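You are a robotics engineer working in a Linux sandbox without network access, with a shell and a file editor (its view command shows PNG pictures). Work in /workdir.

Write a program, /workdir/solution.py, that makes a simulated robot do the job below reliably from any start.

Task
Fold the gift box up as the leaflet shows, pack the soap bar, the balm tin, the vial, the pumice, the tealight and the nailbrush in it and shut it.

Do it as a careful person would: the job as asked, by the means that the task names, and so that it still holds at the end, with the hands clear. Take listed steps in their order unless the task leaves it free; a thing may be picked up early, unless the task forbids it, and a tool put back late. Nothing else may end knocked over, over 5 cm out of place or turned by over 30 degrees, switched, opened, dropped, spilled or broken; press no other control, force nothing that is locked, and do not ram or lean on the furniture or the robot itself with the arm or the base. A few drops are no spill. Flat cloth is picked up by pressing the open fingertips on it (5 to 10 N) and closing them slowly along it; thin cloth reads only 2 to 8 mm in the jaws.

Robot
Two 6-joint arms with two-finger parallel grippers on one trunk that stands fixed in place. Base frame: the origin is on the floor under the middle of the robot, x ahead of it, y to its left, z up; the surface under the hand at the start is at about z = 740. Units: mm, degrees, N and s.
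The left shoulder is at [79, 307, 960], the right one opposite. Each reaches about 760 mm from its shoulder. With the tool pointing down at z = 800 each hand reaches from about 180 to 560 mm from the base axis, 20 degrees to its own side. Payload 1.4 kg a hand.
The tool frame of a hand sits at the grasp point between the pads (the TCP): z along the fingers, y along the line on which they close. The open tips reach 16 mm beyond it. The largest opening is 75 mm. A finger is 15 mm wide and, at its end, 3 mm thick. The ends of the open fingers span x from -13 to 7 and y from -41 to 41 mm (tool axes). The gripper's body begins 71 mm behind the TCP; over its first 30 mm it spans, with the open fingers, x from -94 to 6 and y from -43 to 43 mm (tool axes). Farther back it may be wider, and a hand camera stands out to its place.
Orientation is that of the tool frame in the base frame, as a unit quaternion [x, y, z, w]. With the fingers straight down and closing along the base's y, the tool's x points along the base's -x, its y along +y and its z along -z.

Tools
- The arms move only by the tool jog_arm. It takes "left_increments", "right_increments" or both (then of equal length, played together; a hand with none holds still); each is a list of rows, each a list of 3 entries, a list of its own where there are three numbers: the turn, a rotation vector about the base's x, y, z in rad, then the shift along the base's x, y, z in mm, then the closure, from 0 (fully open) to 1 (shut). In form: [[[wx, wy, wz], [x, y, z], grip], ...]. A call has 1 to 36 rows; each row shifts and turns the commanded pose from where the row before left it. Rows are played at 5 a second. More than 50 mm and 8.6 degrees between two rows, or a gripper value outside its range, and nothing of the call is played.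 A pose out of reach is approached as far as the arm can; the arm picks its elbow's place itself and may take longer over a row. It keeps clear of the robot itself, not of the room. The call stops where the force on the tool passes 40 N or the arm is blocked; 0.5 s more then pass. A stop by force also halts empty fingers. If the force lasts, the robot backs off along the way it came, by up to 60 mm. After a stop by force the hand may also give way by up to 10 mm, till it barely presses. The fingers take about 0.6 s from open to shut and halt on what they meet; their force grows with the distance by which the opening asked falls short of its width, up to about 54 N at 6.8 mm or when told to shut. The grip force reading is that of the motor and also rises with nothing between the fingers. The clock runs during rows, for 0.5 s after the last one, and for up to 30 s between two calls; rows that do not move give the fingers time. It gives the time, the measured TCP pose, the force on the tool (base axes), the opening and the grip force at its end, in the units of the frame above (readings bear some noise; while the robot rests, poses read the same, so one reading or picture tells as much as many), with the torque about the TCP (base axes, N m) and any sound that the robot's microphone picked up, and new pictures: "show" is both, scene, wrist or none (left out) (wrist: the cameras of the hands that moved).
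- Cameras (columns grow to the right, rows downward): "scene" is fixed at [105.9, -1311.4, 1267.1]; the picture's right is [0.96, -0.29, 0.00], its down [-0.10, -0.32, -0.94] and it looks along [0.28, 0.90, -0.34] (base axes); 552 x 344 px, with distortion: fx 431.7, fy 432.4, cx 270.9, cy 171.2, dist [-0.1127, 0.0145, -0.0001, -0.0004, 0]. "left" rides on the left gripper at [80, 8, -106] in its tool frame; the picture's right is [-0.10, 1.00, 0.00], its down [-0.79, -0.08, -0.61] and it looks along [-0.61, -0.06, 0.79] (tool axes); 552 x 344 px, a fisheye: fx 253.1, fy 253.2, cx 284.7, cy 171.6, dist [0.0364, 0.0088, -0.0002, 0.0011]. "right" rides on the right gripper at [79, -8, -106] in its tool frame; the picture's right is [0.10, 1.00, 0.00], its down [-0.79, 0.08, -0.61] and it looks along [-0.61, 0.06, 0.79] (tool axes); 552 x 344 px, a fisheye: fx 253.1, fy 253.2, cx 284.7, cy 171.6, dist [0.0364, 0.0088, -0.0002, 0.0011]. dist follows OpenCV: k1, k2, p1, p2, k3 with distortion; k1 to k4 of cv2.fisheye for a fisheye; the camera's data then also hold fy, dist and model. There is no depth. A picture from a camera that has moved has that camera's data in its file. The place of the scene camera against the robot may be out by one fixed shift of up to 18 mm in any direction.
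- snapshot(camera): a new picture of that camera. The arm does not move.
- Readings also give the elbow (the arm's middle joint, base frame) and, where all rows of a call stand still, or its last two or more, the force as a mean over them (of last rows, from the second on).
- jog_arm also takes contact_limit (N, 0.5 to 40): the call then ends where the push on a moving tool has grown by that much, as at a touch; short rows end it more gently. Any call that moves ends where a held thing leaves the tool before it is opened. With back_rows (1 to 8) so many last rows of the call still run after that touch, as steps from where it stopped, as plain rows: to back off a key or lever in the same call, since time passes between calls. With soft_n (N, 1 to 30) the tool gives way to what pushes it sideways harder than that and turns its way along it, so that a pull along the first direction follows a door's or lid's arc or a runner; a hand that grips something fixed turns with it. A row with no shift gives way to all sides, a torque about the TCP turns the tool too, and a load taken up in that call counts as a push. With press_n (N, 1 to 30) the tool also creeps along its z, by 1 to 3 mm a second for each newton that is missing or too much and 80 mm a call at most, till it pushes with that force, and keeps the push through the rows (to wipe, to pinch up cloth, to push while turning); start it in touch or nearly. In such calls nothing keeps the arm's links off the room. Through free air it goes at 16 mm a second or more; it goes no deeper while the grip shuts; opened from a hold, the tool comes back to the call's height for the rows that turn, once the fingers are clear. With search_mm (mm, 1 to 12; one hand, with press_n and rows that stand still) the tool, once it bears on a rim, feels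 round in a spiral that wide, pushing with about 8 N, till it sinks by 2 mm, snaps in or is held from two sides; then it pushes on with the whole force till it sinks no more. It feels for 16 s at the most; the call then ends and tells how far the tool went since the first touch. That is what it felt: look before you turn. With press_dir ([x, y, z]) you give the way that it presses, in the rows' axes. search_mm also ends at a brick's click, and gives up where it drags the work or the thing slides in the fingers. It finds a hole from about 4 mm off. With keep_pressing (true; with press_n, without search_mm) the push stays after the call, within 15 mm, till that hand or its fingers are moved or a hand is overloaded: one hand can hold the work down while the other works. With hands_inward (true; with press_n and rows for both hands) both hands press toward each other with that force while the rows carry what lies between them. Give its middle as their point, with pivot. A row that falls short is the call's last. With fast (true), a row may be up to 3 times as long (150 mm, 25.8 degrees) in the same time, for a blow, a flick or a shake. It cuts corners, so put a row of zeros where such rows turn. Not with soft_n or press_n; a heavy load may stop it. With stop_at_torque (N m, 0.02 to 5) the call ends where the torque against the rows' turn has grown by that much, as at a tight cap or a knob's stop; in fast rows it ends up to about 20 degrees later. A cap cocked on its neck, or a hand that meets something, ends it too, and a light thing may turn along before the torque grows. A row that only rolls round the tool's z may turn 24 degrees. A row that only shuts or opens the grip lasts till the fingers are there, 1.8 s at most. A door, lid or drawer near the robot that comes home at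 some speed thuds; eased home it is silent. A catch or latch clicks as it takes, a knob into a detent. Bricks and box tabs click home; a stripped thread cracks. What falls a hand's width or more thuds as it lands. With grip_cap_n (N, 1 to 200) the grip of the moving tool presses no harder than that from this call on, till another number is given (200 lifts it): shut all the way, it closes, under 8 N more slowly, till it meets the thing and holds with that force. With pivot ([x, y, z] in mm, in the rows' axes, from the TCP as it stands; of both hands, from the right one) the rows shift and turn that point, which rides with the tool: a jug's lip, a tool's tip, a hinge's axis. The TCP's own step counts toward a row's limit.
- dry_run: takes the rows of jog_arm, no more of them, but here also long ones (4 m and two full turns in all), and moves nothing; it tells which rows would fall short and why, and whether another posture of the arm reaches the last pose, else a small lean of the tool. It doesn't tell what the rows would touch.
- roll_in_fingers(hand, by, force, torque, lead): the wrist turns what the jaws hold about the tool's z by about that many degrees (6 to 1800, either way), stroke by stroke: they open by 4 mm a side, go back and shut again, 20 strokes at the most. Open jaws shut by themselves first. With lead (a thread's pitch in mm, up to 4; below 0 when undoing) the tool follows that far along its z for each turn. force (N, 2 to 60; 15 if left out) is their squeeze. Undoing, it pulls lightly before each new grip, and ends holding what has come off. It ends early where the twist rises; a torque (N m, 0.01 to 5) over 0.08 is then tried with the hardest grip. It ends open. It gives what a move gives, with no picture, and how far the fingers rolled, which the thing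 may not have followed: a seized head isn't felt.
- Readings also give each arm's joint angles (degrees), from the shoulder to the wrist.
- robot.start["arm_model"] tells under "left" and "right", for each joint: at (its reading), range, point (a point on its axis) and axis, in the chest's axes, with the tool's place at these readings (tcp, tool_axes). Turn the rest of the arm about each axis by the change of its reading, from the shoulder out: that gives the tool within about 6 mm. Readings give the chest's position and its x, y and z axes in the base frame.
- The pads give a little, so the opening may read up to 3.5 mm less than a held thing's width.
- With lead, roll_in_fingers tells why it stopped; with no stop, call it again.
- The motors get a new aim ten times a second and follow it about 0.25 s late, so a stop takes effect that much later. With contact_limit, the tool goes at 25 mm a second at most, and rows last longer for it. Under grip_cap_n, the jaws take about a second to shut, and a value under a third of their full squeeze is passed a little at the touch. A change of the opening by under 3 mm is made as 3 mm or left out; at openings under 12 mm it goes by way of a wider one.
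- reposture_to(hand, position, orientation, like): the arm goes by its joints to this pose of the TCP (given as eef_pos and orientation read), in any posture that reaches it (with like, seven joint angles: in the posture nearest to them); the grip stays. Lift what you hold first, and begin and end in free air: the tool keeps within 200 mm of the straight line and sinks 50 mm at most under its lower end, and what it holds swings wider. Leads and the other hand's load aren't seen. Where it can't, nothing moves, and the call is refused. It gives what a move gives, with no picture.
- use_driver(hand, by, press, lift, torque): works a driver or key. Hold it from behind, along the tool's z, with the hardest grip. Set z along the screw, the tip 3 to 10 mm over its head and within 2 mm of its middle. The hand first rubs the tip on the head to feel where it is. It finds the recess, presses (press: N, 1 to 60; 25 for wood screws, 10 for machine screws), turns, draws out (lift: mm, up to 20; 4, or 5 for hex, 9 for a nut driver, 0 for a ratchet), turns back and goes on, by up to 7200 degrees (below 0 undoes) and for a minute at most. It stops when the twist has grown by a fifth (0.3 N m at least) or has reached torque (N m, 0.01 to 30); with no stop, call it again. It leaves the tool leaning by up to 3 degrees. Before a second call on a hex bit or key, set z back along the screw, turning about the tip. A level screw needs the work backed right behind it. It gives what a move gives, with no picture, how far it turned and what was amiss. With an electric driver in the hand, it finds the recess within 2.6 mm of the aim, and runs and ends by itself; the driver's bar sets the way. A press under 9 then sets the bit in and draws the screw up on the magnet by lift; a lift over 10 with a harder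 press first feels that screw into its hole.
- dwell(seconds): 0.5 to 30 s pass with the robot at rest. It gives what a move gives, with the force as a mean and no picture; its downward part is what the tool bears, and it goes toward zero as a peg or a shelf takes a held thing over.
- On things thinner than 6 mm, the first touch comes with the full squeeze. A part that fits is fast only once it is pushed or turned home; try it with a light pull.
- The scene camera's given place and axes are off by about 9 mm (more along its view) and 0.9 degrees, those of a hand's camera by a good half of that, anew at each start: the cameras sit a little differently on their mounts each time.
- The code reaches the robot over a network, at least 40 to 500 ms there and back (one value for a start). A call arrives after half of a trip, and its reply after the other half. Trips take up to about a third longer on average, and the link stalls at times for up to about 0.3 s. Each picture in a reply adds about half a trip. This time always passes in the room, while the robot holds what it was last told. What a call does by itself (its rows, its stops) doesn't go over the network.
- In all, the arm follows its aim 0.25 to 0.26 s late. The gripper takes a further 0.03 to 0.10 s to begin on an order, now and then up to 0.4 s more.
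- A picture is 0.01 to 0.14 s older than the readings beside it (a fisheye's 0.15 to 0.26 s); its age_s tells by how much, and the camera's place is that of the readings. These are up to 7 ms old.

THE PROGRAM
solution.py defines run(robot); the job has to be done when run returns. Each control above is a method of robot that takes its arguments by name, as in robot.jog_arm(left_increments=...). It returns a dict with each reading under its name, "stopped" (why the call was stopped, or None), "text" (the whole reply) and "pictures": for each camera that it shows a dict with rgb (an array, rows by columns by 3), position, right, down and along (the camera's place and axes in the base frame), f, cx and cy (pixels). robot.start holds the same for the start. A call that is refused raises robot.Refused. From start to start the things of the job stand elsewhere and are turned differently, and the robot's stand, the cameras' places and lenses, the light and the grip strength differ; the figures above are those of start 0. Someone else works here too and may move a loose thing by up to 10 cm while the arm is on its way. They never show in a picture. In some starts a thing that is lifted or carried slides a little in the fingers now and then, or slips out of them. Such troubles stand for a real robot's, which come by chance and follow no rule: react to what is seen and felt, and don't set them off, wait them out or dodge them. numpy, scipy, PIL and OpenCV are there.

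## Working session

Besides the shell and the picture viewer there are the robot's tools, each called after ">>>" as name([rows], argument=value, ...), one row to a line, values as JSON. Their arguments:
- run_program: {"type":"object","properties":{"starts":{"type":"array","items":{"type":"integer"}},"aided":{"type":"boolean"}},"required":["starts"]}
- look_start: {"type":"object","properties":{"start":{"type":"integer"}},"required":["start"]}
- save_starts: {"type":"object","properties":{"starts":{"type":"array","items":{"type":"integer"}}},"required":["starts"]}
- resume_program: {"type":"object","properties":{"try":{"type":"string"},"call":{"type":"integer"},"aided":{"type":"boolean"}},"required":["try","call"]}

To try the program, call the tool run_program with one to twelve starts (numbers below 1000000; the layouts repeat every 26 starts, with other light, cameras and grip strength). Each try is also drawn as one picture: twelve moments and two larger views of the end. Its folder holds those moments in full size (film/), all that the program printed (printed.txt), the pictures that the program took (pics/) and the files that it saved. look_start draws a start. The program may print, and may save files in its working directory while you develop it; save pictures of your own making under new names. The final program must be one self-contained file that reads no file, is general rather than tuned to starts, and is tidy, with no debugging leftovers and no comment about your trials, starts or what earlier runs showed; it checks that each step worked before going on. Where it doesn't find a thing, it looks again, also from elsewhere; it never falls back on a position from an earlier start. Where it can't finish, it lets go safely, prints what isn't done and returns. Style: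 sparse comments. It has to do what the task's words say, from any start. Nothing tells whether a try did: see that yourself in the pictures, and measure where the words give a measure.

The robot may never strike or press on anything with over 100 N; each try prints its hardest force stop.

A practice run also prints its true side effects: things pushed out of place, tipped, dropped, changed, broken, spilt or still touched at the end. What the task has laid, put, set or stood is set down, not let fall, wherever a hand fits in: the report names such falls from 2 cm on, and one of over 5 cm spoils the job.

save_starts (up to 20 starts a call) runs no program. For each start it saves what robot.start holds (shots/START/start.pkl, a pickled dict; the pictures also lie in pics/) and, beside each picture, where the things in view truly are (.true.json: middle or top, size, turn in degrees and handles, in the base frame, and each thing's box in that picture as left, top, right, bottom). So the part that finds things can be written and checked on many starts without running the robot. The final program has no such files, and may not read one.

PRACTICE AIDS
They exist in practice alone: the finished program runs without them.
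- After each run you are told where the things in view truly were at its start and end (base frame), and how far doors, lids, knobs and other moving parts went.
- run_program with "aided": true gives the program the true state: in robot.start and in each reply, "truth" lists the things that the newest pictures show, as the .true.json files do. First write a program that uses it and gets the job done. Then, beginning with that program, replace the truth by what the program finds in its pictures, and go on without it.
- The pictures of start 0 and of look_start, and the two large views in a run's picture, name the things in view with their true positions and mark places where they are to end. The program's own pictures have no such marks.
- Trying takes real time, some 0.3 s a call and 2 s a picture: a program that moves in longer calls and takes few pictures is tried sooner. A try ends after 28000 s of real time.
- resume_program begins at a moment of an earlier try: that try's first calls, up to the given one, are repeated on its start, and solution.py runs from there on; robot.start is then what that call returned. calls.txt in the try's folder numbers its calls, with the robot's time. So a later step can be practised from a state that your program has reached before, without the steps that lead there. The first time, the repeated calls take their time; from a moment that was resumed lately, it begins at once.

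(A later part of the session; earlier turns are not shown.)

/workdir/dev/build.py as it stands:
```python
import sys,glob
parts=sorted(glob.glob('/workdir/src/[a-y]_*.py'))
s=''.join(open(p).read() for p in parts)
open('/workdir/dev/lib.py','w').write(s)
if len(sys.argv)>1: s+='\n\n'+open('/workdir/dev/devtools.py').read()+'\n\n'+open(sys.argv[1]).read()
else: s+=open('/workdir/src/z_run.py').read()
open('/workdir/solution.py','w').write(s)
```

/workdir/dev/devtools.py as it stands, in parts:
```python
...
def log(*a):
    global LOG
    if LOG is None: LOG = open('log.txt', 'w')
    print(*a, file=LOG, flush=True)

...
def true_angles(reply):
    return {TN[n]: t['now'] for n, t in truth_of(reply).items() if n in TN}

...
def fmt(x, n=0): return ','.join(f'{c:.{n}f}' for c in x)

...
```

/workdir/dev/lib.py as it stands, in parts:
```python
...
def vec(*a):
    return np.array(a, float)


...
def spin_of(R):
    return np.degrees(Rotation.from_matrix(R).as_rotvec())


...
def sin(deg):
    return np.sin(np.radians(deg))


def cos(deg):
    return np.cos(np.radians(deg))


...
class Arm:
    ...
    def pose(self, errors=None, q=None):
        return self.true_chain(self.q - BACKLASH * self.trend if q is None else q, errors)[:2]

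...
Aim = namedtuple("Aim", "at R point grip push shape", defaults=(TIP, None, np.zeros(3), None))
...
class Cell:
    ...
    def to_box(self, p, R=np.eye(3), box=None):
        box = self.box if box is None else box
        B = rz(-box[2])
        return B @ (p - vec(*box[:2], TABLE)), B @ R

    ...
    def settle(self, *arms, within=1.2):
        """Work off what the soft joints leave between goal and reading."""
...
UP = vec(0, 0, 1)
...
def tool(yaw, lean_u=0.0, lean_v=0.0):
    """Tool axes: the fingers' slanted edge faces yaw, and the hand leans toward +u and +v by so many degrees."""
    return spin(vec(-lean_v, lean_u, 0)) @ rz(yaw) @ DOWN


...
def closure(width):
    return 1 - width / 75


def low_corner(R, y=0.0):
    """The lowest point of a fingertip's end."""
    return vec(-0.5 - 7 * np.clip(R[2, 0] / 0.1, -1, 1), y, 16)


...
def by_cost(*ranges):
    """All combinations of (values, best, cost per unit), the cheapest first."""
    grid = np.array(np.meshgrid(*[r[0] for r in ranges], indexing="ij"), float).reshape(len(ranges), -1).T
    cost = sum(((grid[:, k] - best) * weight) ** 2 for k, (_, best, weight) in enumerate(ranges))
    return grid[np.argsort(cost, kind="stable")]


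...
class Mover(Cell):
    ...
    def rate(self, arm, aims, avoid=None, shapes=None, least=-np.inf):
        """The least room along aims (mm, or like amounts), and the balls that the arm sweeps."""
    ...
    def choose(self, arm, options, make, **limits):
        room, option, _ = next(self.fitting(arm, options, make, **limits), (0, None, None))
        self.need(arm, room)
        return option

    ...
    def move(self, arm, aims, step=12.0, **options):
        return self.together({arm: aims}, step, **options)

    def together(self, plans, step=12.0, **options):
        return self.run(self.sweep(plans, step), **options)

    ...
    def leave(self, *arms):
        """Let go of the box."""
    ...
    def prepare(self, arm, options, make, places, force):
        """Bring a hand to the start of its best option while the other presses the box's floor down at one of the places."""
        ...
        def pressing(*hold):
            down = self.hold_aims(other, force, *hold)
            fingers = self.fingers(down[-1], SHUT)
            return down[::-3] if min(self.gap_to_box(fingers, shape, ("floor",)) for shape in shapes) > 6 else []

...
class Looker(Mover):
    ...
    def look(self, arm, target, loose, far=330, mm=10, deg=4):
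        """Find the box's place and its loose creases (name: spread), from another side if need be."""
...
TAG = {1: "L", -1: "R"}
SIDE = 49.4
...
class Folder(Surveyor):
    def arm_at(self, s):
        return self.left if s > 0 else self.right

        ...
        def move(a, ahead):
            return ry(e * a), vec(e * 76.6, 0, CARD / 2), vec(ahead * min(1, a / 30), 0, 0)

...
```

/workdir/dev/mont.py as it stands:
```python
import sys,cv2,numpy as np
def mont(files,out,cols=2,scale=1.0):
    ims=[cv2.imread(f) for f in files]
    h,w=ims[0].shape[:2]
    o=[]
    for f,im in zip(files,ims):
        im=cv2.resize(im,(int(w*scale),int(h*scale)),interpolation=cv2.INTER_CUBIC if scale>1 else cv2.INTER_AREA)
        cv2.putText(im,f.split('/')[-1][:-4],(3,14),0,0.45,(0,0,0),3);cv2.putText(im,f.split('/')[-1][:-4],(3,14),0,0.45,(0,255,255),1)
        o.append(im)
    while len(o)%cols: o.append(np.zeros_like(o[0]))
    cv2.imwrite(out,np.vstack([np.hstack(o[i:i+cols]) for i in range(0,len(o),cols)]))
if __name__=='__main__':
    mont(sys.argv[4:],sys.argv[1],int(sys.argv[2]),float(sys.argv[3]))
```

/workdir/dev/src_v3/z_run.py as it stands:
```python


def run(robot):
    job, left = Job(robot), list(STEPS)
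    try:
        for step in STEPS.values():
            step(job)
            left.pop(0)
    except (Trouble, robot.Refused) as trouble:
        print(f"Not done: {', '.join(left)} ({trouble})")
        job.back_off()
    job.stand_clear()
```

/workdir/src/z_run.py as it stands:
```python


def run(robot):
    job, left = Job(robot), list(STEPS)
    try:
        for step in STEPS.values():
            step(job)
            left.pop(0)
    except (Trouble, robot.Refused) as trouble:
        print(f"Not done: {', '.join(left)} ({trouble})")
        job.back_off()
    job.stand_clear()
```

View /workdir/tmp/m.png

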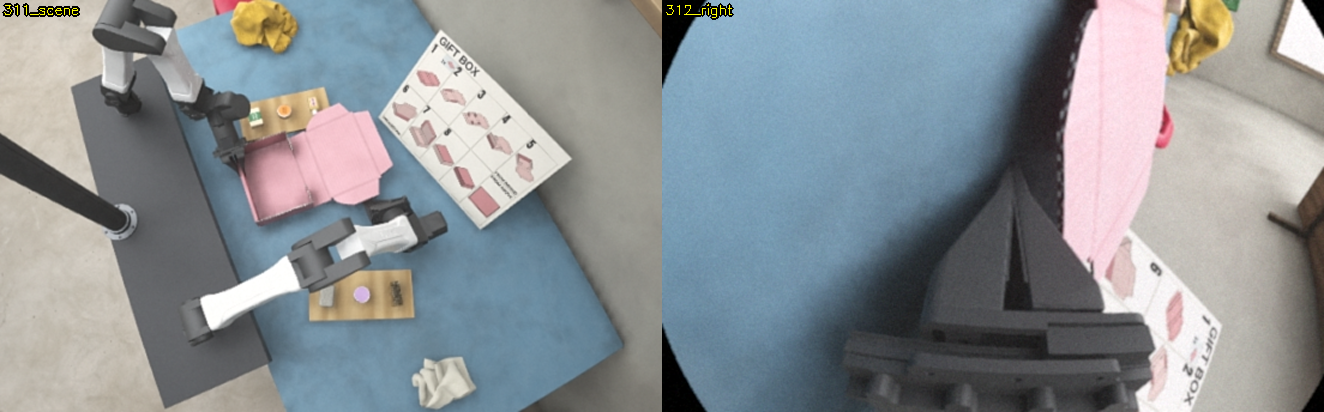

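```bash
cd /workdir && ls runs/059_start9/pics | tail -4; ls runs/059_start13/saw*s.jpg | tr '\n' ' '; grep -n "spotted" runs/059_start13/log.txt | cut -c1-170 | head -12; python dev/mont.py tmp/m.png 2 1.0 runs/059_start9/saw0399s.jpg runs/059_start9/saw0401s.jpg runs/059_start9/saw0403s.jpg runs/059_start9/saw0382s.jpg
```

```text
562_right.json
562_right.png
578_right.json
578_right.png
runs/059_start13/saw0035s.jpg runs/059_start13/saw0037s.jpg runs/059_start13/saw0356s.jpg runs/059_start13/saw0358s.jpg runs/059_start13/saw0376s.jpg runs/059_start13/saw0378s.jpg runs/059_start13/saw0380s.jpg runs/059_start13/saw0397s.jpg runs/059_start13/saw0399s.jpg runs/059_start13/saw0401s.jpg runs/059_start13/saw0418s.jpg runs/059_start13/saw0420s.jpg runs/059_start13/saw0422s.jpg runs/059_start13/saw0440s.jpg runs/059_start13/saw0442s.jpg runs/059_start13/saw0444s.jpg runs/059_start13/saw0461s.jpg runs/059_start13/saw0463s.jpg runs/059_start13/saw0465s.jpg runs/059_start13/saw0483s.jpg runs/059_start13/saw0485s.jpg runs/059_start13/saw0487s.jpg runs/059_start13/saw0504s.jpg 14: spotted 35 right pumi[645,-252,748 120 0.78]d-7,0 teal[574,-303,748 0 0.83]d-9,-2 nail[504,-353,748 132 0.78]d-9,-3 | not soap0.00 balm0.00 vial0.06
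15: spotted 37 left soap[667,345,748 100 0.46]d-11,1 balm[586,336,748 0 0.48]d-7,1 vial[500,326,748 278 0.59]d-9,0 | not pumi0.16 teal0.04 nail0.10
188: spotted 356 right teal[572,-305,748 0 0.83]d-11,-4 nail[502,-356,748 132 0.71]d-11,-6 | not soap0.00 balm0.00 vial0.01 pumi0.03
190: spotted 358 right teal[574,-306,748 0 0.66]d-9,-5 nail[503,-357,748 132 0.67]d-10,-7 | not soap0.00 balm0.00 vial0.03 pumi0.07
195: spotted 376 right  | not soap0.00 balm0.00 vial0.00 pumi0.30 teal0.04 nail0.12
196: spotted 378 right nail[314,-55,743 0 0.53]d-15,-5 | not soap0.00 balm0.00 vial0.00 pumi0.39 teal0.03
198: spotted 380 right nail[318,-54,743 -2 0.63]d-11,-4 | not soap0.00 balm0.00 vial0.00 pumi0.04 teal0.03
203: spotted 397 right  | not soap0.00 balm0.00 vial0.00 pumi0.29 teal0.02 nail0.12
204: spotted 399 right nail[317,-55,743 -2 0.49]d-12,-5 | not soap0.00 balm0.00 vial0.00 pumi0.39 teal0.02
206: spotted 401 right nail[318,-55,743 0 0.65]d-11,-5 | not soap0.00 balm0.00 vial0.00 pumi0.05 teal0.03
211: spotted 418 right  | not soap0.00 balm0.00 vial0.00 pumi0.04 teal0.04 nail0.12
212: spotted 420 right nail[317,-55,743 0 0.53]d-14,-6 | not soap0.00 balm0.00 vial0.00 pumi0.39 teal0.02
```

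View /workdir/tmp/m.png

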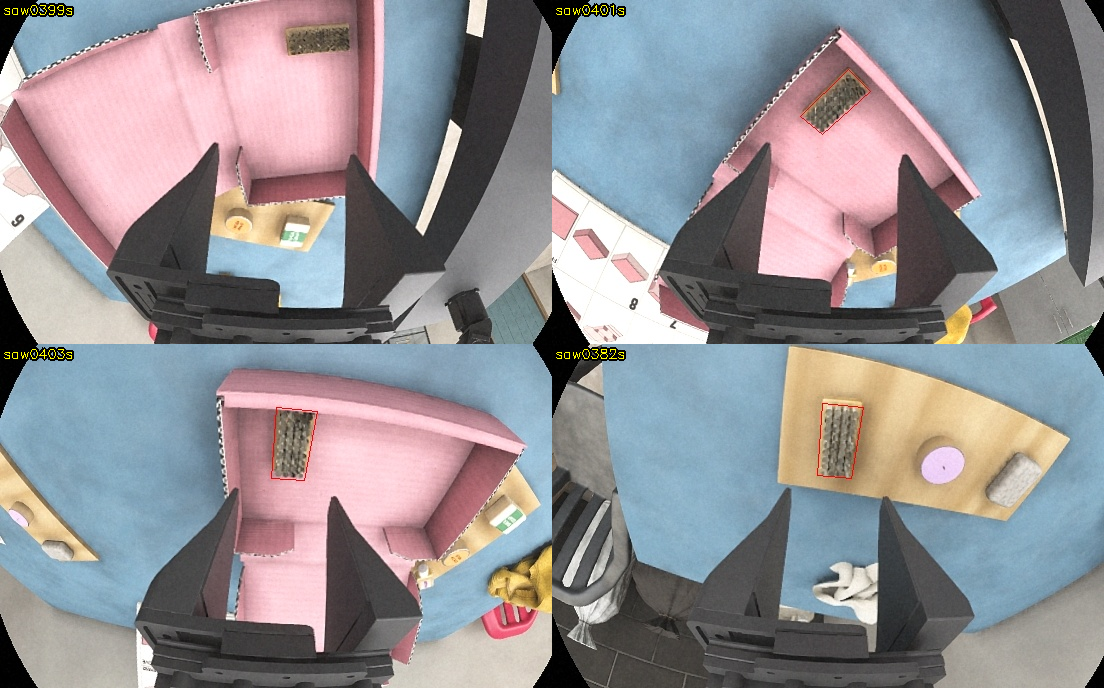

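```bash
cd /workdir && grep -h " saw " runs/059_*/log.txt | awk '{for(i=1;i<=NF;i++) if($i ~ /^n[0-9]+$/ && $(i+1)<0.72) print}' | cut -c1-170 | head -30; grep -c " saw " runs/059_*/log.txt; grep -h "None" runs/059_*/log.txt | grep saw | cut -c1-150; sed -n '/===== 1/,/===== 2/p' runs/059_start5/log.txt | cut -c1-170 | head -50
```

```text
 saw 301 right 359,26,-3 d30.5,38.0,-0.0 n151 0.51 back=36±2.4(15) lid=-4±3.0
 saw 256 right 368,-79,-10 d-4.2,-3.4,-1.2 n134 0.58 back=40±2.7(13) lid=7±3.7
 saw 295 right 335,-43,-11 d-3.9,-0.0,-1.9 n166 0.71 back=45±1.0(45) lid=11±1.3
 saw 378 right 336,-31,1 d-2.6,-2.1,-1.3 n190 0.68 back=33±1.3 lid=8±1.9(8) flap=48±4.0(77)
 saw 399 right 335,-31,1 d-3.5,-2.4,-0.9 n140 0.63 back=28±2.2(33) lid=2±3.1
 saw 420 right 336,-32,1 d-2.9,-2.1,-0.8 n135 0.62 back=26±2.2(34) lid=6±3.3
 saw 438 right 336,-34,1 d-3.2,-2.5,-1.0 n151 0.67 back=21±2.2(34) lid=13±3.4
 saw 459 right 336,-34,1 d-2.9,-3.3,-1.1 n146 0.66 back=24±2.2(34) lid=8±3.3
 saw 480 right 336,-33,1 d-3.3,-2.4,-1.1 n158 0.69 back=22±2.2(34) lid=12±3.4
 saw 501 right 335,-35,1 d-3.6,-2.9,-1.8 n146 0.65 back=23±2.2(34) lid=11±3.4
 saw 521 right 336,-35,1 d-3.5,-2.8,-1.6 n139 0.61 back=23±2.2(35) lid=10±3.3
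runs/059_start1/log.txt:28
runs/059_start13/log.txt:38
runs/059_start5/log.txt:30
runs/059_start9/log.txt:40
===== 1 fold up the sides
 saw 40 right 374,-39,-32 d-5.2,-2.9,-0.2 n188 0.99 
 plan right [0] [0, 28, 0, -15, 30] 11
squeezed t90 c47 r tip[3,-149,0] lag[3,7,-0] P[0.1,9.4,0.5] w51.2 box[379.0,-36.0,-32.0] 
pried t94 c48 r tip[28,-67,57] lag[28,78,26] P[-0.1,-0.0,-0.4] w50.2 
squeezed t104 c54 r tip[4,-149,0] lag[4,7,-0] P[-0.0,10.0,0.4] w51.2 
pried t108 c55 r tip[30,-69,59] lag[30,76,28] P[-0.2,0.6,-1.6] w50.2 
squeezed t118 c62 r tip[5,-149,0] lag[5,7,-0] P[-0.1,9.4,-0.5] w50.8 
pried t123 c63 r tip[28,-67,57] lag[28,78,26] P[-0.4,-0.2,0.6] w50.2 
squeezed t133 c70 r tip[5,-149,1] lag[5,7,0] P[-0.0,10.4,0.8] w51.2 
pried t138 c71 r tip[30,-72,66] lag[30,73,35] P[-0.0,0.1,-0.8] w50.2 
squeezed t146 c75 r tip[6,-149,-0] lag[6,7,-1] P[-0.4,10.2,-0.7] w51.2 
pried t150 c76 r tip[31,-66,52] lag[31,79,22] P[-0.5,0.2,-0.8] w50.2 sideR=4
squeezed t159 c81 r tip[4,-149,-0] lag[4,7,-1] P[-0.2,9.7,-0.4] w51.2 
pried t163 c82 r tip[4,-138,29] lag[4,8,-1] P[0.1,10.3,-2.2] w50.8 sideR=41
up t172 c85 r tip[5,-121,35] lag[5,2,2] P[-1.1,4.1,-0.8] w50.5 sideR=66
over t180 c87 r tip[5,-45,23] lag[5,0,7] P[-0.6,5.0,-13.5] w50.2 sideR=154 bearR=-53 fearR=-54
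 saw 93 right 373,-39,-32 d-5.7,-2.5,-0.2 n256 0.92 sideR=88±0.9(88) fearR=-23±0.7(-24) bearR=-23±2.3(-24)
 plan left [0] [0, -45, 0, -15, 20] 12
squeezed t211 c100 l tip[-1,151,1] lag[-1,-5,0] P[0.6,-13.0,-3.4] w51.5 sideR=88 bearR=-24 fearR=-24
pried t216 c101 l tip[-11,61,27] lag[-11,-84,-4] P[0.3,-0.1,-0.5] w50.5 
squeezed t224 c105 l tip[1,151,2] lag[1,-5,1] P[0.2,-13.1,-3.3] w51.5 
pried t228 c106 l tip[1,146,19] lag[1,1,-12] P[0.3,-14.3,-2.0] w51.8 sideL=20
up t236 c109 l tip[1,139,32] lag[1,15,-1] P[0.3,-6.4,1.3] w51.2 sideL=46
over t245 c111 l tip[1,49,27] lag[1,4,12] P[0.7,-4.1,-12.7] w50.5 sideL=146 bearL=-27 fearL=-27
 saw 117 left 375,-37,-32 d-4.1,-0.8,-0.0 n226 0.91 sideL=86±0.6(85) fearL=-18±4.0(-11) bearL=-12±0.5(-11)
CHECKPOINT 01 call 117
cpu 5 angles front=0 top=0 inner=0 back=0 lid=0 flap=0 sideL=86 fearL=-18 bearL=-12 wingL=0 sideR=88 fearR=-23 bearR=-23 wingR=0
===== 2 fold in the ears
```

```bash
cd /workdir && for s in 1 9 13; do sed -n '/===== 1/,/===== 2/p' runs/059_start$s/log.txt | grep "squeezed\|pried\|plan\|saw\|TROU" | cut -c1-150; echo; done; cat dev/e22.py; sed -n 250,260p <(grep -n "" runs/059_start9/log.txt) | cut -c1-10; sed -n '/===== 5/,/===== 7/p' runs/059_start9/log.txt | grep -v rehearsed | cut -c1-200
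```

```text
 saw 40 right 369,-56,-7 d6.5,0.3,0.1 n172 1.04 
 plan right [0] [0, 28, 0, -15, 30] 11
squeezed t93 c50 r tip[1,-150,1] lag[1,6,0] P[0.1,12.5,-1.5] w51.2 box[362.0,-56.0,-7.0] 
pried t97 c51 r tip[1,-142,27] lag[1,4,-4] P[-0.2,13.2,-1.4] w51.2 sideR=32
 saw 62 right 368,-56,-7 d5.4,0.5,0.2 n288 1.05 sideR=92±0.7(92) fearR=-35±1.4(-36) bearR=-35±0.6(-36)
 plan left [0] [0, -45, 0, -15, 20] 15
squeezed t143 c70 l tip[-0,151,1] lag[-0,-5,0] P[0.1,-13.1,-2.3] w51.2 box[363.0,-56.0,-7.0] sideR=92 fearR=-36 bearR=-36
pried t148 c71 l tip[-1,147,20] lag[-1,1,-11] P[-0.4,-13.6,0.2] w51.2 sideL=23
 saw 82 left 369,-52,-7 d6.1,3.9,0.4 n289 0.86 sideL=86±0.7(86) fearL=-11±0.6(-12) bearL=-11±0.5(-12)

 saw 44 right 313,-170,-10 d-3.8,-1.0,-1.3 n167 0.90 
 plan right [0] [0, 28, 0, -15, 30] 11
squeezed t110 c53 r tip[-0,-151,1] lag[-0,4,0] P[0.1,12.6,-1.1] w51.2 box[317.0,-169.0,-9.0] 
pried t114 c54 r tip[-1,-91,36] lag[-1,55,5] P[-0.2,0.3,-0.6] w50.0 sideR=2
squeezed t126 c61 r tip[1,-151,1] lag[1,4,1] P[-0.1,12.8,-2.2] w51.2 
pried t130 c62 r tip[2,-141,30] lag[2,5,-1] P[-0.2,12.9,-3.1] w51.0 sideR=39
 saw 73 right 312,-170,-10 d-5.1,-1.1,-1.2 n248 0.89 sideR=92±0.9(92) fearR=-34±2.4(-35) bearR=-34±0.7(-35)
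 plan left [0] [0, -45, 0, 0, 20] 14
squeezed t181 c80 l tip[-1,152,1] lag[-1,-4,1] P[0.3,-12.7,-2.3] w51.2 sideR=92 fearR=-35 bearR=-35
pried t185 c81 l tip[-1,148,18] lag[-1,3,-13] P[-0.4,-13.6,-0.0] w51.5 box[317.0,-170.0,-9.0] sideL=19
 saw 92 left 313,-168,-10 d-4.0,1.7,-1.0 n282 0.93 sideL=87±1.6(87) fearL=-15±0.7(-15) bearL=-15±0.7(-15)

 saw 40 right 451,24,28 d-9.4,-2.8,-0.5 n206 1.02 
 plan right [0] [-55, 45, 0, -15, 20] 13
squeezed t118 c50 r tip[-55,-147,1] lag[-0,9,1] P[-0.6,12.3,-2.6] w51.0 box[460.0,27.0,29.0] 
pried t122 c51 r tip[-61,-60,27] lag[-6,85,-3] P[-0.7,-0.1,0.9] w49.9 sideR=2
squeezed t133 c56 r tip[-53,-146,2] lag[2,9,1] P[-0.7,12.3,-2.8] w51.0 
pried t138 c57 r tip[-53,-142,20] lag[2,4,-11] P[-0.6,13.5,-0.5] w51.0 sideR=24
 saw 68 right 450,25,29 d-9.6,-3.2,-0.3 n225 0.87 sideR=89±1.0(85) fearR=-18±3.8(-10) bearR=-9±0.7(-10)
 plan left [0] [0, -45, 20, -15, 20] 11
squeezed t192 c77 l tip[1,151,0] lag[1,-5,-0] P[0.1,-10.8,-0.3] w51.3 box[460.0,27.0,29.0] sideR=85 fearR=-9 bearR=-9
pried t197 c78 l tip[20,73,48] lag[20,-72,17] P[0.1,-1.0,1.1] w50.5 sideL=6
squeezed t207 c82 l tip[2,150,1] lag[2,-6,0] P[-0.0,-11.3,-0.9] w51.3 
pried t211 c83 l tip[6,104,39] lag[6,-41,8] P[1.1,-5.5,0.9] w50.8 sideL=93
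 saw 94 left 449,26,28 d-11.2,-1.2,-0.5 n233 0.79 sideL=84±0.4(84) fearL=-8±0.5(-8) bearL=-9±0.9(-8)

FROM='/workdir/runs/054_start1/04.state'; UPTO=5
def ang(c,tag,arm):
    a=true_angles(c.reply); p,R=c.to_box(*arm.pose()); log(f"{tag} tip[{fmt(p+R@TIP)}] P[{fmt(rz(-c.box[2])@arm.pushing(TIP))}] w{arm.width:.1f} F{c.reply[arm.name+'_finger_force']:.0f}",a.get('front'),a.get('top'),a.get('inner'),c.clicks)
def after(c):
    arm=c.left
    def aims(v,lu,lv):
        R=tool(-90*arm.side,lu,arm.side*lv); end=Aim(vec(-73.3,v,22),R,TIP,closure(36))
        return [end._replace(at=end.at+60*UP),end]
    o=c.choose(arm,by_cost(((-59,-20,0,20,59),20,0.2),((0,),0,1),((0,12),0,1)),aims); log(o)
    A=aims(*o); c.travel(arm,A[0]); c.move(arm,A[1:],8,rest=1); c.settle(arm); ang(c,'start',arm)
    S=A[1]._replace(grip=SHUT)
    c.insist(arm,[S],5,rest=6,grip_cap_n=9); ang(c,'cap',arm)
    for f in (5,10,14,18,22,26):
        c.insist(arm,[S._replace(push=-f*UP)],5,rest=2); ang(c,f'push{f}',arm)
    c.insist(arm,[S._replace(at=S.at-14*UP)],5,rest=2); ang(c,'relaxed',arm)
    c.move(arm,[A[1]._replace(at=S.at-14*UP)],rest=3,grip_cap_n=200); ang(c,'open',arm)
    c.move(arm,[A[1]._replace(grip=0.0),A[0]._replace(grip=0.0)],10); ang(c,'off',arm)
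    if c.clicks: c.press_top(c.right); ang(c,'pressed',arm)
250:grippe
251:down t
252: saw 5
253: spott
254: spott
255: plan 
256: spott
257:around
258:grippe
259:down t
260: saw 5
===== 5 bend the back wall
 plan left [15, -35, 36, 0] None 12
hold sideL t650 c248 l tip[17,106,17] lag[2,-1,-1] P[-0.1,-0.2,0.4] w2.2 box[373.0,-76.0,-8.0] 
hold sideR t650 c248 r tip[17,-108,18] lag[2,-1,0] P[-1.0,0.2,1.5] w2.2 
tilted t659 c250 r tip[42,-108,54] lag[5,-1,3] P[-0.8,0.8,-2.9] w2.0 box[391.0,-78.0,-8.0] z785.0 tilt34 
 saw 256 right 368,-79,-10 d-4.2,-3.4,-1.2 n134 0.58 back=40±2.7(13) lid=7±3.7
CHECKPOINT 05 call 256
cpu 6 angles front=90 top=90 inner=90 back=40 lid=7 flap=0 sideL=89 fearL=90 bearL=90 wingL=0 sideR=89 fearR=90 bearR=88 wingR=0
===== 6 raise the lid
 plan left [0, -10] None 12
hold sideL t685 c260 l tip[1,106,17] lag[1,-1,-1] P[-0.2,-0.1,0.1] w2.2 box[373.0,-81.0,-8.0] 
hold sideR t685 c260 r tip[-0,-109,17] lag[-0,-2,-1] P[-0.3,0.4,0.8] w2.0 
 saw 269 right 335,-32,-0 d-3.8,-0.5,-1.1 n214 0.85 back=16±1.2(13) lid=-4±1.4
TROUBLE the left hand has no room for its next move t702 c269 box[339.0,-31.0,1.0] 
 saw 271 right 336,-32,-0 d-3.2,-0.7,-1.1 n220 0.85 back=17±1.2(13) lid=-4±1.4
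 plan left [0, -10] None 12
hold sideL t724 c275 l tip[1,106,16] lag[1,-1,-2] P[-0.0,-0.1,0.5] w2.2 box[338.0,-34.0,2.0] 
hold sideR t724 c275 r tip[1,-109,18] lag[1,-2,-0] P[-0.2,0.3,0.2] w2.2 
 saw 284 right 338,-41,-10 d-2.6,-0.4,-1.2 n220 0.80 back=15±1.2(13) lid=-3±1.4
 plan right [0, 0, 55] None 6
 plan left [0, -45, 45] None 7
hold front t754 c288 l tip[-71,44,20] lag[2,-1,-1] P[-0.4,1.2,1.7] w8.8 box[342.0,-41.0,-8.0] 
lid t776 c292 r tip[46,-129,120] lag[8,-3,-0] P[-3.2,1.6,-1.8] w0.0 box[339.0,-43.0,-10.0] z743.0 tilt1 wingR=8 bearR=90
off t781 c293 wingR=2
 saw 295 right 335,-43,-11 d-3.9,-0.0,-1.9 n166 0.71 back=45±1.0(45) lid=11±1.3
CHECKPOINT 06 call 295
cpu 15 angles front=90 top=90 inner=90 back=45 lid=11 flap=0 sideL=89 fearL=90 bearL=90 wingL=0 sideR=89 fearR=90 bearR=88 wingR=0
===== 7 fold the wings
```

```bash
cd /workdir && cat > dev/e31.py <<'E'
UPTO=1
VAR=[(0,1,12,14,2),(4,1,12,14,2),(-4,1,12,14,2),(0,1,12,7,2),(0,1,12,20,2),(0,1,6,14,2),(0,1,30,14,2),(0,1,12,14,5),(0,6,12,14,2),(8,6,12,14,2),(-8,6,12,14,2)]
def after(c):
    c.look(c.right, vec(0, 0, 0), {}, 300)
    for s in (-1,1):
        arm, name, out = c.arm_at(s), "side" + TAG[s], vec(0, s, 0)
        def finger(u, yaw, lean_u, lean_v, r, a=0, up=0, along=0, across=0):
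            R, ray, normal = tool(s*yaw, lean_u, s * lean_v), out * cos(a) + UP * sin(a), UP * cos(a) - out * sin(a)
            return Aim(vec(u, s * 106.4, 0.5 + up) + r * ray, R, low_corner(R, s * 25), closure(50), across * normal - along * ray)
        def flat(u, *leans): return [finger(u, *leans, SIDE + 8, up=62), finger(u, *leans, SIDE, along=14)]
        u, = c.choose(arm, by_cost(((0, -20, -40, -55), 0, 1)), lambda u: flat(u, 0, 1, 12), enough=10)
        c.prepare(arm, [(0,)], lambda k: flat(u, 0, 1, 12)+flat(u,0,1,30), [(u, -s * 28), (u, -s * 45)], 18)
        for yaw,lu,lv,F,D in VAR:
            f=partial(finger,u,yaw,lu,lv)
            if c.rate(arm,flat(u,yaw,lu,lv))[0]<2: continue
            def braced(aim, step):
                drag = c.pressing._replace(push=c.pressing.push - 0.3 * aim.push * (1, 1, 0))
                c.together({arm: [aim], c.holder: [drag]}, step, rest=1)
            def st():
                p,R=c.to_box(*arm.pose()); t=p+R@f(0).point; a=true_angles(c.reply).get(name,-9)
                return t,a,R
            c.move(arm, [f(SIDE + 6, up=16), f(SIDE + 6, up=5)], 14, rest=1); c.settle(arm)
            c.move(arm, [f(SIDE + 6, across=-0.5), f(SIDE, along=1, across=-D/2), f(SIDE, along=3, across=-D)], 3)
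            t1,_,_=st()
            braced(f(SIDE, along=F, across=-D), 4)
            t0,a0,R=st(); o=f"{name} {yaw},{lu},{lv} F{F} D{D} touch[{s*t1[1]:.1f},{t1[2]:.1f}] sq[{t0[0]-u:.1f},{s*t0[1]:.1f},{t0[2]:.1f}] rot[{fmt(spin_of(R@f(0).R.T),1)}] a{a0:.1f}:"
            for a in (2,4,6,8,10,13,16,20):
                c.move(arm,[f(SIDE,a,along=F,across=min(5,a/3))],4)
                t,b,R=st(); o+=f" {t[2]-t0[2]:.1f}/{SIDE*sin(b-a0):.1f}"
                if s*t[1]<135: o+=' POP'; break
                if b>7: o+=' ok'; c.move(arm,[f(SIDE,0,along=3)],4); break
            log(o)
            braced(f(SIDE + 8, up=24), 6)
        c.leave(c.left,c.right)
E
python dev/build.py dev/e31.py
```

```text
(no output)
```

>>> run_program(starts=[5,13,3], aided=true)

```text
start 5: the program ran to its end; ended at 387 s after 278 calls; force stops 0; side effects: none; picture: runs/061_start5/film.png
truly, at the start (base frame, mm): gift box middle [379.0, -36.0, 741.0], turned -122.0 degrees; soap bar middle [542.0, 309.0, 757.0], turned 130.0 degrees; gift box inside top [380.0, -37.0, 743.0], turned -122.0 degrees; balm tin middle [473.0, 259.0, 757.0], turned 116.0 degrees; vial middle [404.0, 210.0, 757.0], turned 123.0 degrees; pumice middle [522.0, -411.0, 757.0], turned -121.0 degrees; tealight middle [443.0, -377.0, 756.0], turned -113.0 degrees; nailbrush middle [365.0, -344.0, 757.0], turned -107.0 degrees; yellow t-shirt middle [492.0, 531.0, 773.0], its own corners (two of the hem, then the upper outer ends) [[507.0, 575.0, 741.0], [512.0, 520.0, 741.0], [511.0, 432.0, 741.0], [441.0, 576.0, 741.0]], the middle of its top edge [490.0, 501.0, 797.0], 19% lying open; gift box right side middle [309.0, -147.0, 741.0], turned to 0.0 degrees (shut 90.0, open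 0.0); gift box right front ear middle [223.0, -92.0, 741.0], turned to -0.0 degrees (shut 90.0, open 0.0); gift box right back ear middle [395.0, -200.0, 741.0], turned to 0.0 degrees (shut 90.0, open 0.0); gift box front wall middle [293.0, 18.0, 741.0], turned to -0.0 degrees (shut 90.0, open 0.0); gift box back wall middle [465.0, -90.0, 741.0], turned to -0.0 degrees (shut 90.0, open 0.0); gift box wall top middle [269.0, 33.0, 741.0], turned to -0.0 degrees (shut 90.0, open 0.0); gift box inner wall middle [246.0, 47.0, 741.0], turned to -0.0 degrees (shut 90.0, open 0.0)
truly, at the end (base frame, mm): gift box middle [379.0, -37.0, 741.0], turned -122.0 degrees; soap bar middle [542.0, 309.0, 757.0], turned 130.0 degrees; gift box inside top [380.0, -38.0, 743.0], turned -122.0 degrees; balm tin middle [473.0, 259.0, 757.0], turned 116.0 degrees; vial middle [404.0, 210.0, 757.0], turned 123.0 degrees; pumice middle [522.0, -411.0, 757.0], turned -121.0 degrees; tealight middle [443.0, -377.0, 756.0], turned -113.0 degrees; nailbrush middle [365.0, -344.0, 757.0], turned -107.0 degrees; brush board middle [443.0, -377.0, 744.0], turned -113.0 degrees; gift box right back ear middle [395.0, -201.0, 742.0], turned to 0.1 degrees (shut 90.0, open 0.0); soap board middle [473.0, 259.0, 744.0], turned 126.0 degrees; gift box right lid wing middle [485.0, -246.0, 742.0], turned to 0.0 degrees (shut 90.0, open 0.0); yellow t-shirt middle [492.0, 531.0, 773.0], its own corners (two of the hem, then the upper outer ends) [[507.0, 575.0, 741.0], [512.0, 520.0, 741.0], [511.0, 432.0, 741.0], [441.0, 576.0, 741.0]], the middle of its top edge [490.0, 501.0, 797.0], 19% lying open; gift box right side middle [310.0, -148.0, 742.0], turned to 1.1 degrees (shut 90.0, open 0.0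); gift box left front ear middle [361.0, 128.0, 742.0], turned to -0.0 degrees (shut 90.0, open 0.0); muslin middle [505.0, -603.0, 754.0], its own corners [[494.0, -533.0, 741.0], [440.0, -578.0, 741.0], [534.0, -641.0, 767.0], [579.0, -571.0, 741.0]], 22% lying open
truly, parts that move: gift box right side turns from 90 (shut) to 0 (open) degrees: 0 at the start, 0 to 9.1 on the way, 1.1 at the end; gift box right front ear turns from 90 (shut) to 0 (open) degrees: -0 at the start, -0 to -0 on the way, 0 at the end; gift box right back ear turns from 90 (shut) to 0 (open) degrees: 0 at the start, 0 to 0.1 on the way, 0.1 at the end; gift box front wall turns from 90 (shut) to 0 (open) degrees: -0 at the start, -0 to -0 on the way, 0 at the end; gift box back wall turns from 90 (shut) to 0 (open) degrees: -0 at the start, -0 to 0.1 on the way, 0 at the end; gift box wall top turns from 90 (shut) to 0 (open) degrees: -0 at the start, -0 to -0 on the way, -0 at the end; gift box inner wall turns from 90 (shut) to 0 (open) degrees: -0 at the start, -0 to -0 on the way, -0 at the end; gift box left front ear turns from 90 (shut) to 0 (open) degrees: -0 at the start, -0 to -0 on the way, -0 at the end
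0:c37t63

start 13: the program ran to its end; ended at 95 s after 41 calls; force stops 0; side effects: none; picture: runs/061_start13/film.png
truly, at the start (base frame, mm): gift box middle [460.0, 27.0, 741.0], turned -61.0 degrees; soap bar middle [678.0, 344.0, 757.0], turned 100.0 degrees; gift box inside top [461.0, 27.0, 743.0], turned -61.0 degrees; balm tin middle [593.0, 335.0, 757.0], turned 86.0 degrees; vial middle [509.0, 326.0, 757.0], turned 93.0 degrees; pumice middle [652.0, -252.0, 757.0], turned -62.0 degrees; tealight middle [583.0, -301.0, 756.0], turned -54.0 degrees; nailbrush middle [513.0, -350.0, 757.0], turned -48.0 degrees; yellow t-shirt middle [592.0, 581.0, 773.0], its own corners (two of the hem, then the upper outer ends) [[607.0, 625.0, 741.0], [612.0, 570.0, 741.0], [611.0, 482.0, 741.0], [541.0, 626.0, 741.0]], the middle of its top edge [590.0, 551.0, 797.0], 19% lying open; soap board middle [593.0, 335.0, 744.0], turned 96.0 degrees; muslin middle [605.0, -553.0, 754.0], its own corners [[594.0, -483.0, 741.0], [540.0, -528.0, 741.0], [634.0, -591.0, 767.0], [679.0, -521.0, 741.0]], 22% lying open; brush board middle [583.0, -301.0, 744.0], turned -54.0 degrees; gift box left back ear middle [485.0, 190.0, 741.0], turned to 0.0 degrees (shut 90.0, open 0.0); gift box right front ear middle [433.0, -138.0, 741.0], turned to -0.0 degrees (shut 90.0, open 0.0); gift box left lid wing middle [577.0, 229.0, 741.0], turned to 0.0 degrees (shut 90.0, open 0.0); gift box left side middle [397.0, 141.0, 741.0], turned to 0.0 degrees (shut 90.0, open 0.0)
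truly, at the end (base frame, mm): gift box middle [460.0, 27.0, 741.0], turned -61.0 degrees; soap bar middle [678.0, 344.0, 757.0], turned 100.0 degrees; gift box inside top [461.0, 27.0, 743.0], turned -61.0 degrees; balm tin middle [593.0, 335.0, 757.0], turned 86.0 degrees; vial middle [509.0, 326.0, 757.0], turned 93.0 degrees; pumice middle [652.0, -252.0, 757.0], turned -62.0 degrees; tealight middle [583.0, -301.0, 756.0], turned -54.0 degrees; nailbrush middle [513.0, -350.0, 757.0], turned -48.0 degrees; gift box left side middle [397.0, 141.0, 741.0], turned to 0.0 degrees (shut 90.0, open 0.0); gift box left back ear middle [485.0, 190.0, 741.0], turned to 0.0 degrees (shut 90.0, open 0.0); gift box right front ear middle [433.0, -138.0, 741.0], turned to -0.0 degrees (shut 90.0, open 0.0); brush board middle [583.0, -301.0, 744.0], turned -54.0 degrees; soap board middle [593.0, 335.0, 744.0], turned 96.0 degrees; gift box left front ear middle [307.0, 92.0, 741.0], turned to -0.0 degrees (shut 90.0, open 0.0); gift box left lid wing middle [577.0, 229.0, 741.0], turned to 0.0 degrees (shut 90.0, open 0.0); gift box inner wall middle [323.0, -49.0, 741.0], turned to -0.0 degrees (shut 90.0, open 0.0)
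truly, parts that move: gift box left back ear turns from 90 (shut) to 0 (open) degrees: 0 at the start, 0 to 0 on the way, 0 at the end; gift box right front ear turns from 90 (shut) to 0 (open) degrees: -0 at the start, -0 to -0 on the way, -0 at the end; gift box left lid wing turns from 90 (shut) to 0 (open) degrees: 0 at the start, 0 to 0 on the way, 0 at the end; gift box left side turns from 90 (shut) to 0 (open) degrees: 0 at the start, 0 to 0 on the way, 0 at the end; gift box left front ear turns from 90 (shut) to 0 (open) degrees: -0 at the start, -0 to -0 on the way, -0 at the end; gift box front wall turns from 90 (shut) to 0 (open) degrees: -0 at the start, -0 to -0 on the way, -0 at the end; gift box wall top turns from 90 (shut) to 0 (open) degrees: -0 at the start, -0 to -0 on the way, -0 at the end; gift box inner wall turns from 90 (shut) to 0 (open) degrees: -0 at the start, -0 to -0 on the way, -0 at the end
FAILED at 0 Trouble('the right hand has no room for its next move')
0:c37t83

start 3: the program ran to its end; ended at 494 s after 294 calls; force stops 0; side effects: none; picture: runs/061_start3/film.png
truly, at the start (base frame, mm): gift box middle [342.0, 39.0, 741.0], turned -69.0 degrees; soap bar middle [406.0, 335.0, 757.0], turned -89.0 degrees; gift box inside top [344.0, 39.0, 743.0], turned -69.0 degrees; balm tin middle [491.0, 331.0, 757.0], turned -103.0 degrees; vial middle [575.0, 326.0, 757.0], turned -96.0 degrees; pumice middle [570.0, -266.0, 757.0], turned -106.0 degrees; tealight middle [486.0, -255.0, 756.0], turned -98.0 degrees; nailbrush middle [402.0, -243.0, 757.0], turned -92.0 degrees; muslin middle [505.0, -503.0, 754.0], its own corners [[494.0, -433.0, 741.0], [440.0, -478.0, 741.0], [534.0, -541.0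, 767.0], [579.0, -471.0, 741.0]], 22% lying open; yellow t-shirt middle [492.0, 631.0, 773.0], its own corners (two of the hem, then the upper outer ends) [[507.0, 675.0, 741.0], [512.0, 620.0, 741.0], [511.0, 532.0, 741.0], [441.0, 676.0, 741.0]], the middle of its top edge [490.0, 601.0, 797.0], 19% lying open; brush board middle [486.0, -255.0, 744.0], turned -98.0 degrees; soap board middle [491.0, 331.0, 744.0], turned -93.0 degrees; gift box left back ear middle [388.0, 198.0, 741.0], turned to 0.0 degrees (shut 90.0, open 0.0); gift box right front ear middle [295.0, -121.0, 741.0], turned to -0.0 degrees (shut 90.0, open 0.0); gift box left side middle [294.0, 161.0, 741.0], turned to 0.0 degrees (shut 90.0, open 0.0); gift box left lid wing middle [485.0, 224.0, 741.0], turned to 0.0 degrees (shut 90.0, open 0.0)
truly, at the end (base frame, mm): gift box middle [343.0, 38.0, 741.0], turned -69.0 degrees; soap bar middle [406.0, 335.0, 757.0], turned -89.0 degrees; gift box inside top [344.0, 39.0, 743.0], turned -69.0 degrees; balm tin middle [491.0, 331.0, 757.0], turned -103.0 degrees; vial middle [575.0, 326.0, 757.0], turned -96.0 degrees; pumice middle [570.0, -266.0, 757.0], turned -106.0 degrees; tealight middle [486.0, -255.0, 756.0], turned -98.0 degrees; nailbrush middle [402.0, -243.0, 757.0], turned -92.0 degrees; soap board middle [491.0, 331.0, 744.0], turned -93.0 degrees; brush board middle [486.0, -255.0, 744.0], turned -98.0 degrees; gift box left back ear middle [389.0, 197.0, 742.0], turned to 0.1 degrees (shut 90.0, open 0.0); muslin middle [505.0, -503.0, 754.0], its own corners [[494.0, -433.0, 741.0], [440.0, -478.0, 741.0], [534.0, -541.0, 767.0], [579.0, -471.0, 741.0]], 22% lying open; gift box left lid wing middle [486.0, 223.0, 742.0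], turned to -0.0 degrees (shut 90.0, open 0.0); gift box left side middle [295.0, 161.0, 742.0], turned to 0.9 degrees (shut 90.0, open 0.0); gift box right front ear middle [295.0, -121.0, 742.0], turned to -0.0 degrees (shut 90.0, open 0.0); gift box right side middle [390.0, -84.0, 742.0], turned to 1.1 degrees (shut 90.0, open 0.0)
truly, parts that move: gift box left back ear turns from 90 (shut) to 0 (open) degrees: 0 at the start, 0 to 0.1 on the way, 0.1 at the end; gift box right front ear turns from 90 (shut) to 0 (open) degrees: -0 at the start, -0 to -0 on the way, -0 at the end; gift box left side turns from 90 (shut) to 0 (open) degrees: 0 at the start, 0 to 9.2 on the way, 0.9 at the end; gift box left lid wing turns from 90 (shut) to 0 (open) degrees: 0 at the start, 0 to 0 on the way, -0 at the end; gift box left front ear turns from 90 (shut) to 0 (open) degrees: -0 at the start, -0 to -0 on the way, 0 at the end; gift box front wall turns from 90 (shut) to 0 (open) degrees: -0 at the start, -0 to -0 on the way, 0 at the end; gift box wall top turns from 90 (shut) to 0 (open) degrees: -0 at the start, -0 to -0 on the way, -0 at the end; gift box inner wall turns from 90 (shut) to 0 (open) degrees: -0 at the start, -0 to -0 on the way, -0 at the end
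0:c57t107
```

```bash
cd /workdir && for d in runs/061_*; do echo $d; grep "^side" $d/log.txt | cut -c5-200; done
```

```text
runs/061_start13
runs/061_start3
R 0,1,12 F14 D2 touch[158.0,-0.3] sq[-3.8,148.9,0.2] rot[1.3,0.9,-0.0] a0.0: 1.0/0.1 1.0/0.3 2.2/1.5 5.3/4.3 7.4/6.7 ok
R 4,1,12 F14 D2 touch[153.8,-0.2] sq[-0.2,149.3,0.5] rot[1.1,0.4,0.1] a1.3: 0.9/0.0 1.1/0.5 3.7/3.0 5.7/5.2 ok
R -4,1,12 F14 D2 touch[154.8,-0.3] sq[-1.7,148.9,0.2] rot[1.5,0.4,-0.5] a1.0: 0.8/0.1 2.3/1.9 4.9/3.9 6.0/5.5 ok
R 0,1,12 F7 D2 touch[152.6,-0.3] sq[-2.1,151.3,0.1] rot[1.0,0.7,-0.2] a0.9: 0.6/0.0 1.4/0.8 4.7/4.0 6.4/6.3 ok
R 0,1,12 F20 D2 touch[152.8,-0.1] sq[0.2,147.5,0.5] rot[1.5,-0.2,0.1] a0.0: 0.6/0.3 2.0/1.6 3.4/3.3 4.6/4.1 5.4/5.0 8.2/7.6 ok
R 0,1,6 F14 D2 touch[152.4,-0.3] sq[-1.3,147.9,-0.3] rot[1.3,0.3,-0.1] a0.8: 0.9/0.0 1.0/0.1 3.2/2.5 6.2/5.3 7.8/7.3 ok
R 0,1,30 F14 D2 touch[153.1,0.6] sq[-3.4,149.3,2.0] rot[1.6,0.8,-0.1] a1.1: 0.8/0.0 2.0/1.4 3.6/2.9 5.3/4.5 8.1/7.1 ok
R 0,1,12 F14 D5 touch[159.0,-0.7] sq[0.6,148.1,-0.1] rot[1.5,0.0,-0.2] a1.2: 1.4/0.2 1.4/0.2 4.6/3.4 6.1/5.0 7.9/6.6 ok
R 0,6,12 F14 D2 touch[152.2,-0.1] sq[-1.2,148.1,0.1] rot[1.6,0.3,-0.2] a0.6: 1.1/0.3 1.2/0.7 5.2/4.0 6.3/5.2 9.1/8.8 ok
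R 8,6,12 F14 D2 touch[154.1,-0.5] sq[0.7,149.5,0.1] rot[1.6,-0.2,0.1] a1.1: 1.0/0.1 1.4/0.7 3.1/2.7 5.9/4.9 18.4/-0.9 POP
R -8,6,12 F14 D2 touch[151.8,0.1] sq[1.1,147.6,0.1] rot[1.5,-0.1,-0.3] a0.0: 0.9/0.0 1.0/0.3 2.3/1.5 5.5/4.6 7.6/6.8 ok
L 0,1,12 F14 D2 touch[155.9,-0.4] sq[0.8,152.4,0.2] rot[-0.3,-0.1,0.1] a0.0: 1.4/1.6 3.4/3.4 7.4/7.3 ok
L 4,1,12 F14 D2 touch[155.9,-0.2] sq[0.4,152.3,0.3] rot[-0.4,-0.0,-0.5] a-0.0: 1.7/1.8 4.6/4.6 6.2/6.1 ok
L -4,1,12 F14 D2 touch[155.6,0.4] sq[0.4,151.8,0.7] rot[-0.6,0.3,0.5] a-0.0: 1.9/1.7 5.7/5.4 7.7/7.5 ok
L 0,1,12 F7 D2 touch[154.9,0.4] sq[0.8,153.9,0.2] rot[-0.1,-0.0,-0.1] a0.0: 1.3/1.0 4.2/4.1 7.8/7.6 ok
L 0,1,12 F20 D2 touch[152.5,2.1] sq[32.7,76.8,26.1] rot[-17.0,-5.2,-1.0] a0.0: 5.2/0.0 POP
L 0,1,6 F14 D2 touch[155.1,-0.5] sq[2.2,151.6,-0.3] rot[-0.5,-0.2,0.1] a-0.0: 0.7/0.4 4.5/4.1 7.5/7.2 ok
L 0,1,30 F14 D2 touch[156.0,0.7] sq[0.2,153.3,1.8] rot[-0.5,0.1,0.0] a0.6: 2.4/2.2 5.8/5.5 6.7/6.5 ok
L 0,1,12 F14 D5 touch[154.9,-0.4] sq[1.6,151.4,0.2] rot[-0.6,-0.0,0.1] a0.7: 1.6/1.5 5.1/5.2 7.4/7.3 ok
L 0,6,12 F14 D2 touch[154.9,-0.6] sq[1.3,150.9,-0.1] rot[-0.7,0.1,-0.2] a0.5: 1.2/0.9 4.1/4.0 7.0/6.9 ok
L 8,6,12 F14 D2 touch[156.2,-0.7] sq[0.6,152.1,0.0] rot[-0.6,-0.1,-0.9] a0.9: 2.0/1.9 5.8/5.6 ok
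L -8,6,12 F14 D2 touch[153.9,-0.2] sq[1.3,150.8,-0.1] rot[-0.6,0.4,0.2] a0.0: 1.6/1.2 4.9/4.6 7.7/7.3 ok
runs/061_start5
R 0,1,12 F14 D2 touch[152.7,-0.1] sq[3.3,149.8,0.3] rot[1.2,-0.4,-0.2] a0.0: 0.9/0.6 3.2/3.1 5.9/5.5 7.7/7.3 ok
R 4,1,12 F14 D2 touch[153.4,-0.4] sq[4.7,150.2,0.2] rot[1.1,-0.7,0.1] a0.0: 1.7/1.1 3.8/3.5 5.9/5.3 20.2/0.2 POP
R -4,1,12 F14 D2 touch[152.4,-0.4] sq[5.0,149.6,0.2] rot[0.9,-0.6,-0.6] a0.2: 2.0/1.5 4.9/4.3 6.0/5.6 7.5/7.0 ok
R 0,1,12 F7 D2 touch[152.3,0.6] sq[4.3,150.8,0.2] rot[0.9,-0.6,-0.0] a0.3: 1.2/0.6 4.4/4.0 5.4/5.2 7.3/7.0 ok
R 0,1,12 F20 D2 touch[152.4,-0.4] sq[4.6,149.4,-0.1] rot[1.1,-0.7,-0.3] a0.0: 1.5/1.0 3.4/3.1 5.1/4.7 7.2/6.9 ok
R 0,1,6 F14 D2 touch[151.9,-0.0] sq[4.8,149.1,0.1] rot[1.0,-0.7,-0.3] a0.0: 1.2/0.8 3.9/3.7 5.3/4.9 6.8/6.4 ok
R 0,1,30 F14 D2 touch[152.6,0.4] sq[4.1,149.9,1.5] rot[1.3,-0.7,-0.1] a0.8: 2.4/2.4 4.4/4.0 6.1/5.8 ok
R 0,1,12 F14 D5 touch[160.8,-1.0] sq[4.8,149.1,0.3] rot[1.3,-0.7,-0.2] a0.3: 2.4/2.0 3.9/3.5 6.1/5.8 8.2/7.6 ok
R 0,6,12 F14 D2 touch[151.9,0.0] sq[3.8,148.8,0.5] rot[1.4,-0.4,0.1] a0.1: 1.7/1.3 4.4/4.0 6.3/5.8 7.0/6.8 ok
R 8,6,12 F14 D2 touch[152.0,0.7] sq[4.2,149.1,1.2] rot[1.2,-0.4,-0.2] a-0.0: 28.0/0.0 POP
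R -8,6,12 F14 D2 touch[151.4,-0.5] sq[4.1,148.7,0.6] rot[1.2,-0.4,-0.2] a0.4: 1.8/1.6 4.6/4.2 5.8/5.5 7.2/7.0 ok
L 0,1,12 F14 D2 touch[156.4,0.8] sq[1.3,151.6,0.9] rot[-0.8,-0.3,0.2] a0.0: 0.8/0.1 1.3/0.6 2.7/2.2 4.7/4.0 7.7/6.9 ok
L 4,1,12 F14 D2 touch[157.2,0.7] sq[1.9,151.5,1.1] rot[-0.8,-0.3,-0.2] a1.0: 0.9/0.1 0.7/0.3 3.0/2.2 6.3/5.7 ok
L -4,1,12 F14 D2 touch[155.8,0.6] sq[-2.1,151.2,0.5] rot[-0.5,0.2,0.4] a1.0: 1.2/0.1 2.8/1.9 3.5/2.2 6.9/6.4 ok
L 0,1,12 F7 D2 touch[155.8,0.2] sq[0.9,153.6,0.5] rot[-0.4,-0.5,0.1] a1.2: 1.6/0.2 1.8/0.8 3.2/2.2 6.6/5.1 ok
L 0,1,12 F20 D2 touch[155.6,0.6] sq[-0.0,150.5,0.9] rot[-0.9,-0.0,0.0] a1.1: 0.4/0.0 1.4/0.9 1.6/0.9 2.9/2.5 5.1/4.0 8.1/7.1 ok
L 0,1,6 F14 D2 touch[155.4,-0.2] sq[-1.5,150.1,0.3] rot[-0.9,-0.2,0.1] a0.9: 1.5/0.9 2.8/2.3 4.0/3.4 6.9/5.8 ok
L 0,1,30 F14 D2 touch[155.7,2.3] sq[-0.5,151.0,3.1] rot[-1.0,-0.1,0.2] a1.1: 0.8/0.6 1.4/0.9 3.0/2.6 5.0/4.3 10.0/9.5 ok
L 0,1,12 F14 D5 touch[160.0,-0.3] sq[0.9,149.9,0.5] rot[-1.0,-0.2,0.3] a1.1: 2.2/0.9 2.1/0.9 3.3/1.9 6.2/4.5 7.7/6.8 ok
L 0,6,12 F14 D2 touch[155.1,0.4] sq[-1.9,149.6,0.8] rot[-1.0,0.3,0.2] a1.2: 0.5/0.1 0.8/0.0 1.0/0.1 4.9/4.6 6.4/5.7 ok
L -8,6,12 F14 D2 touch[155.0,0.5] sq[-0.1,149.4,0.9] rot[-1.0,-0.1,0.3] a1.1: 0.6/0.0 1.1/0.4 2.8/2.0 5.4/5.2 ok
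```

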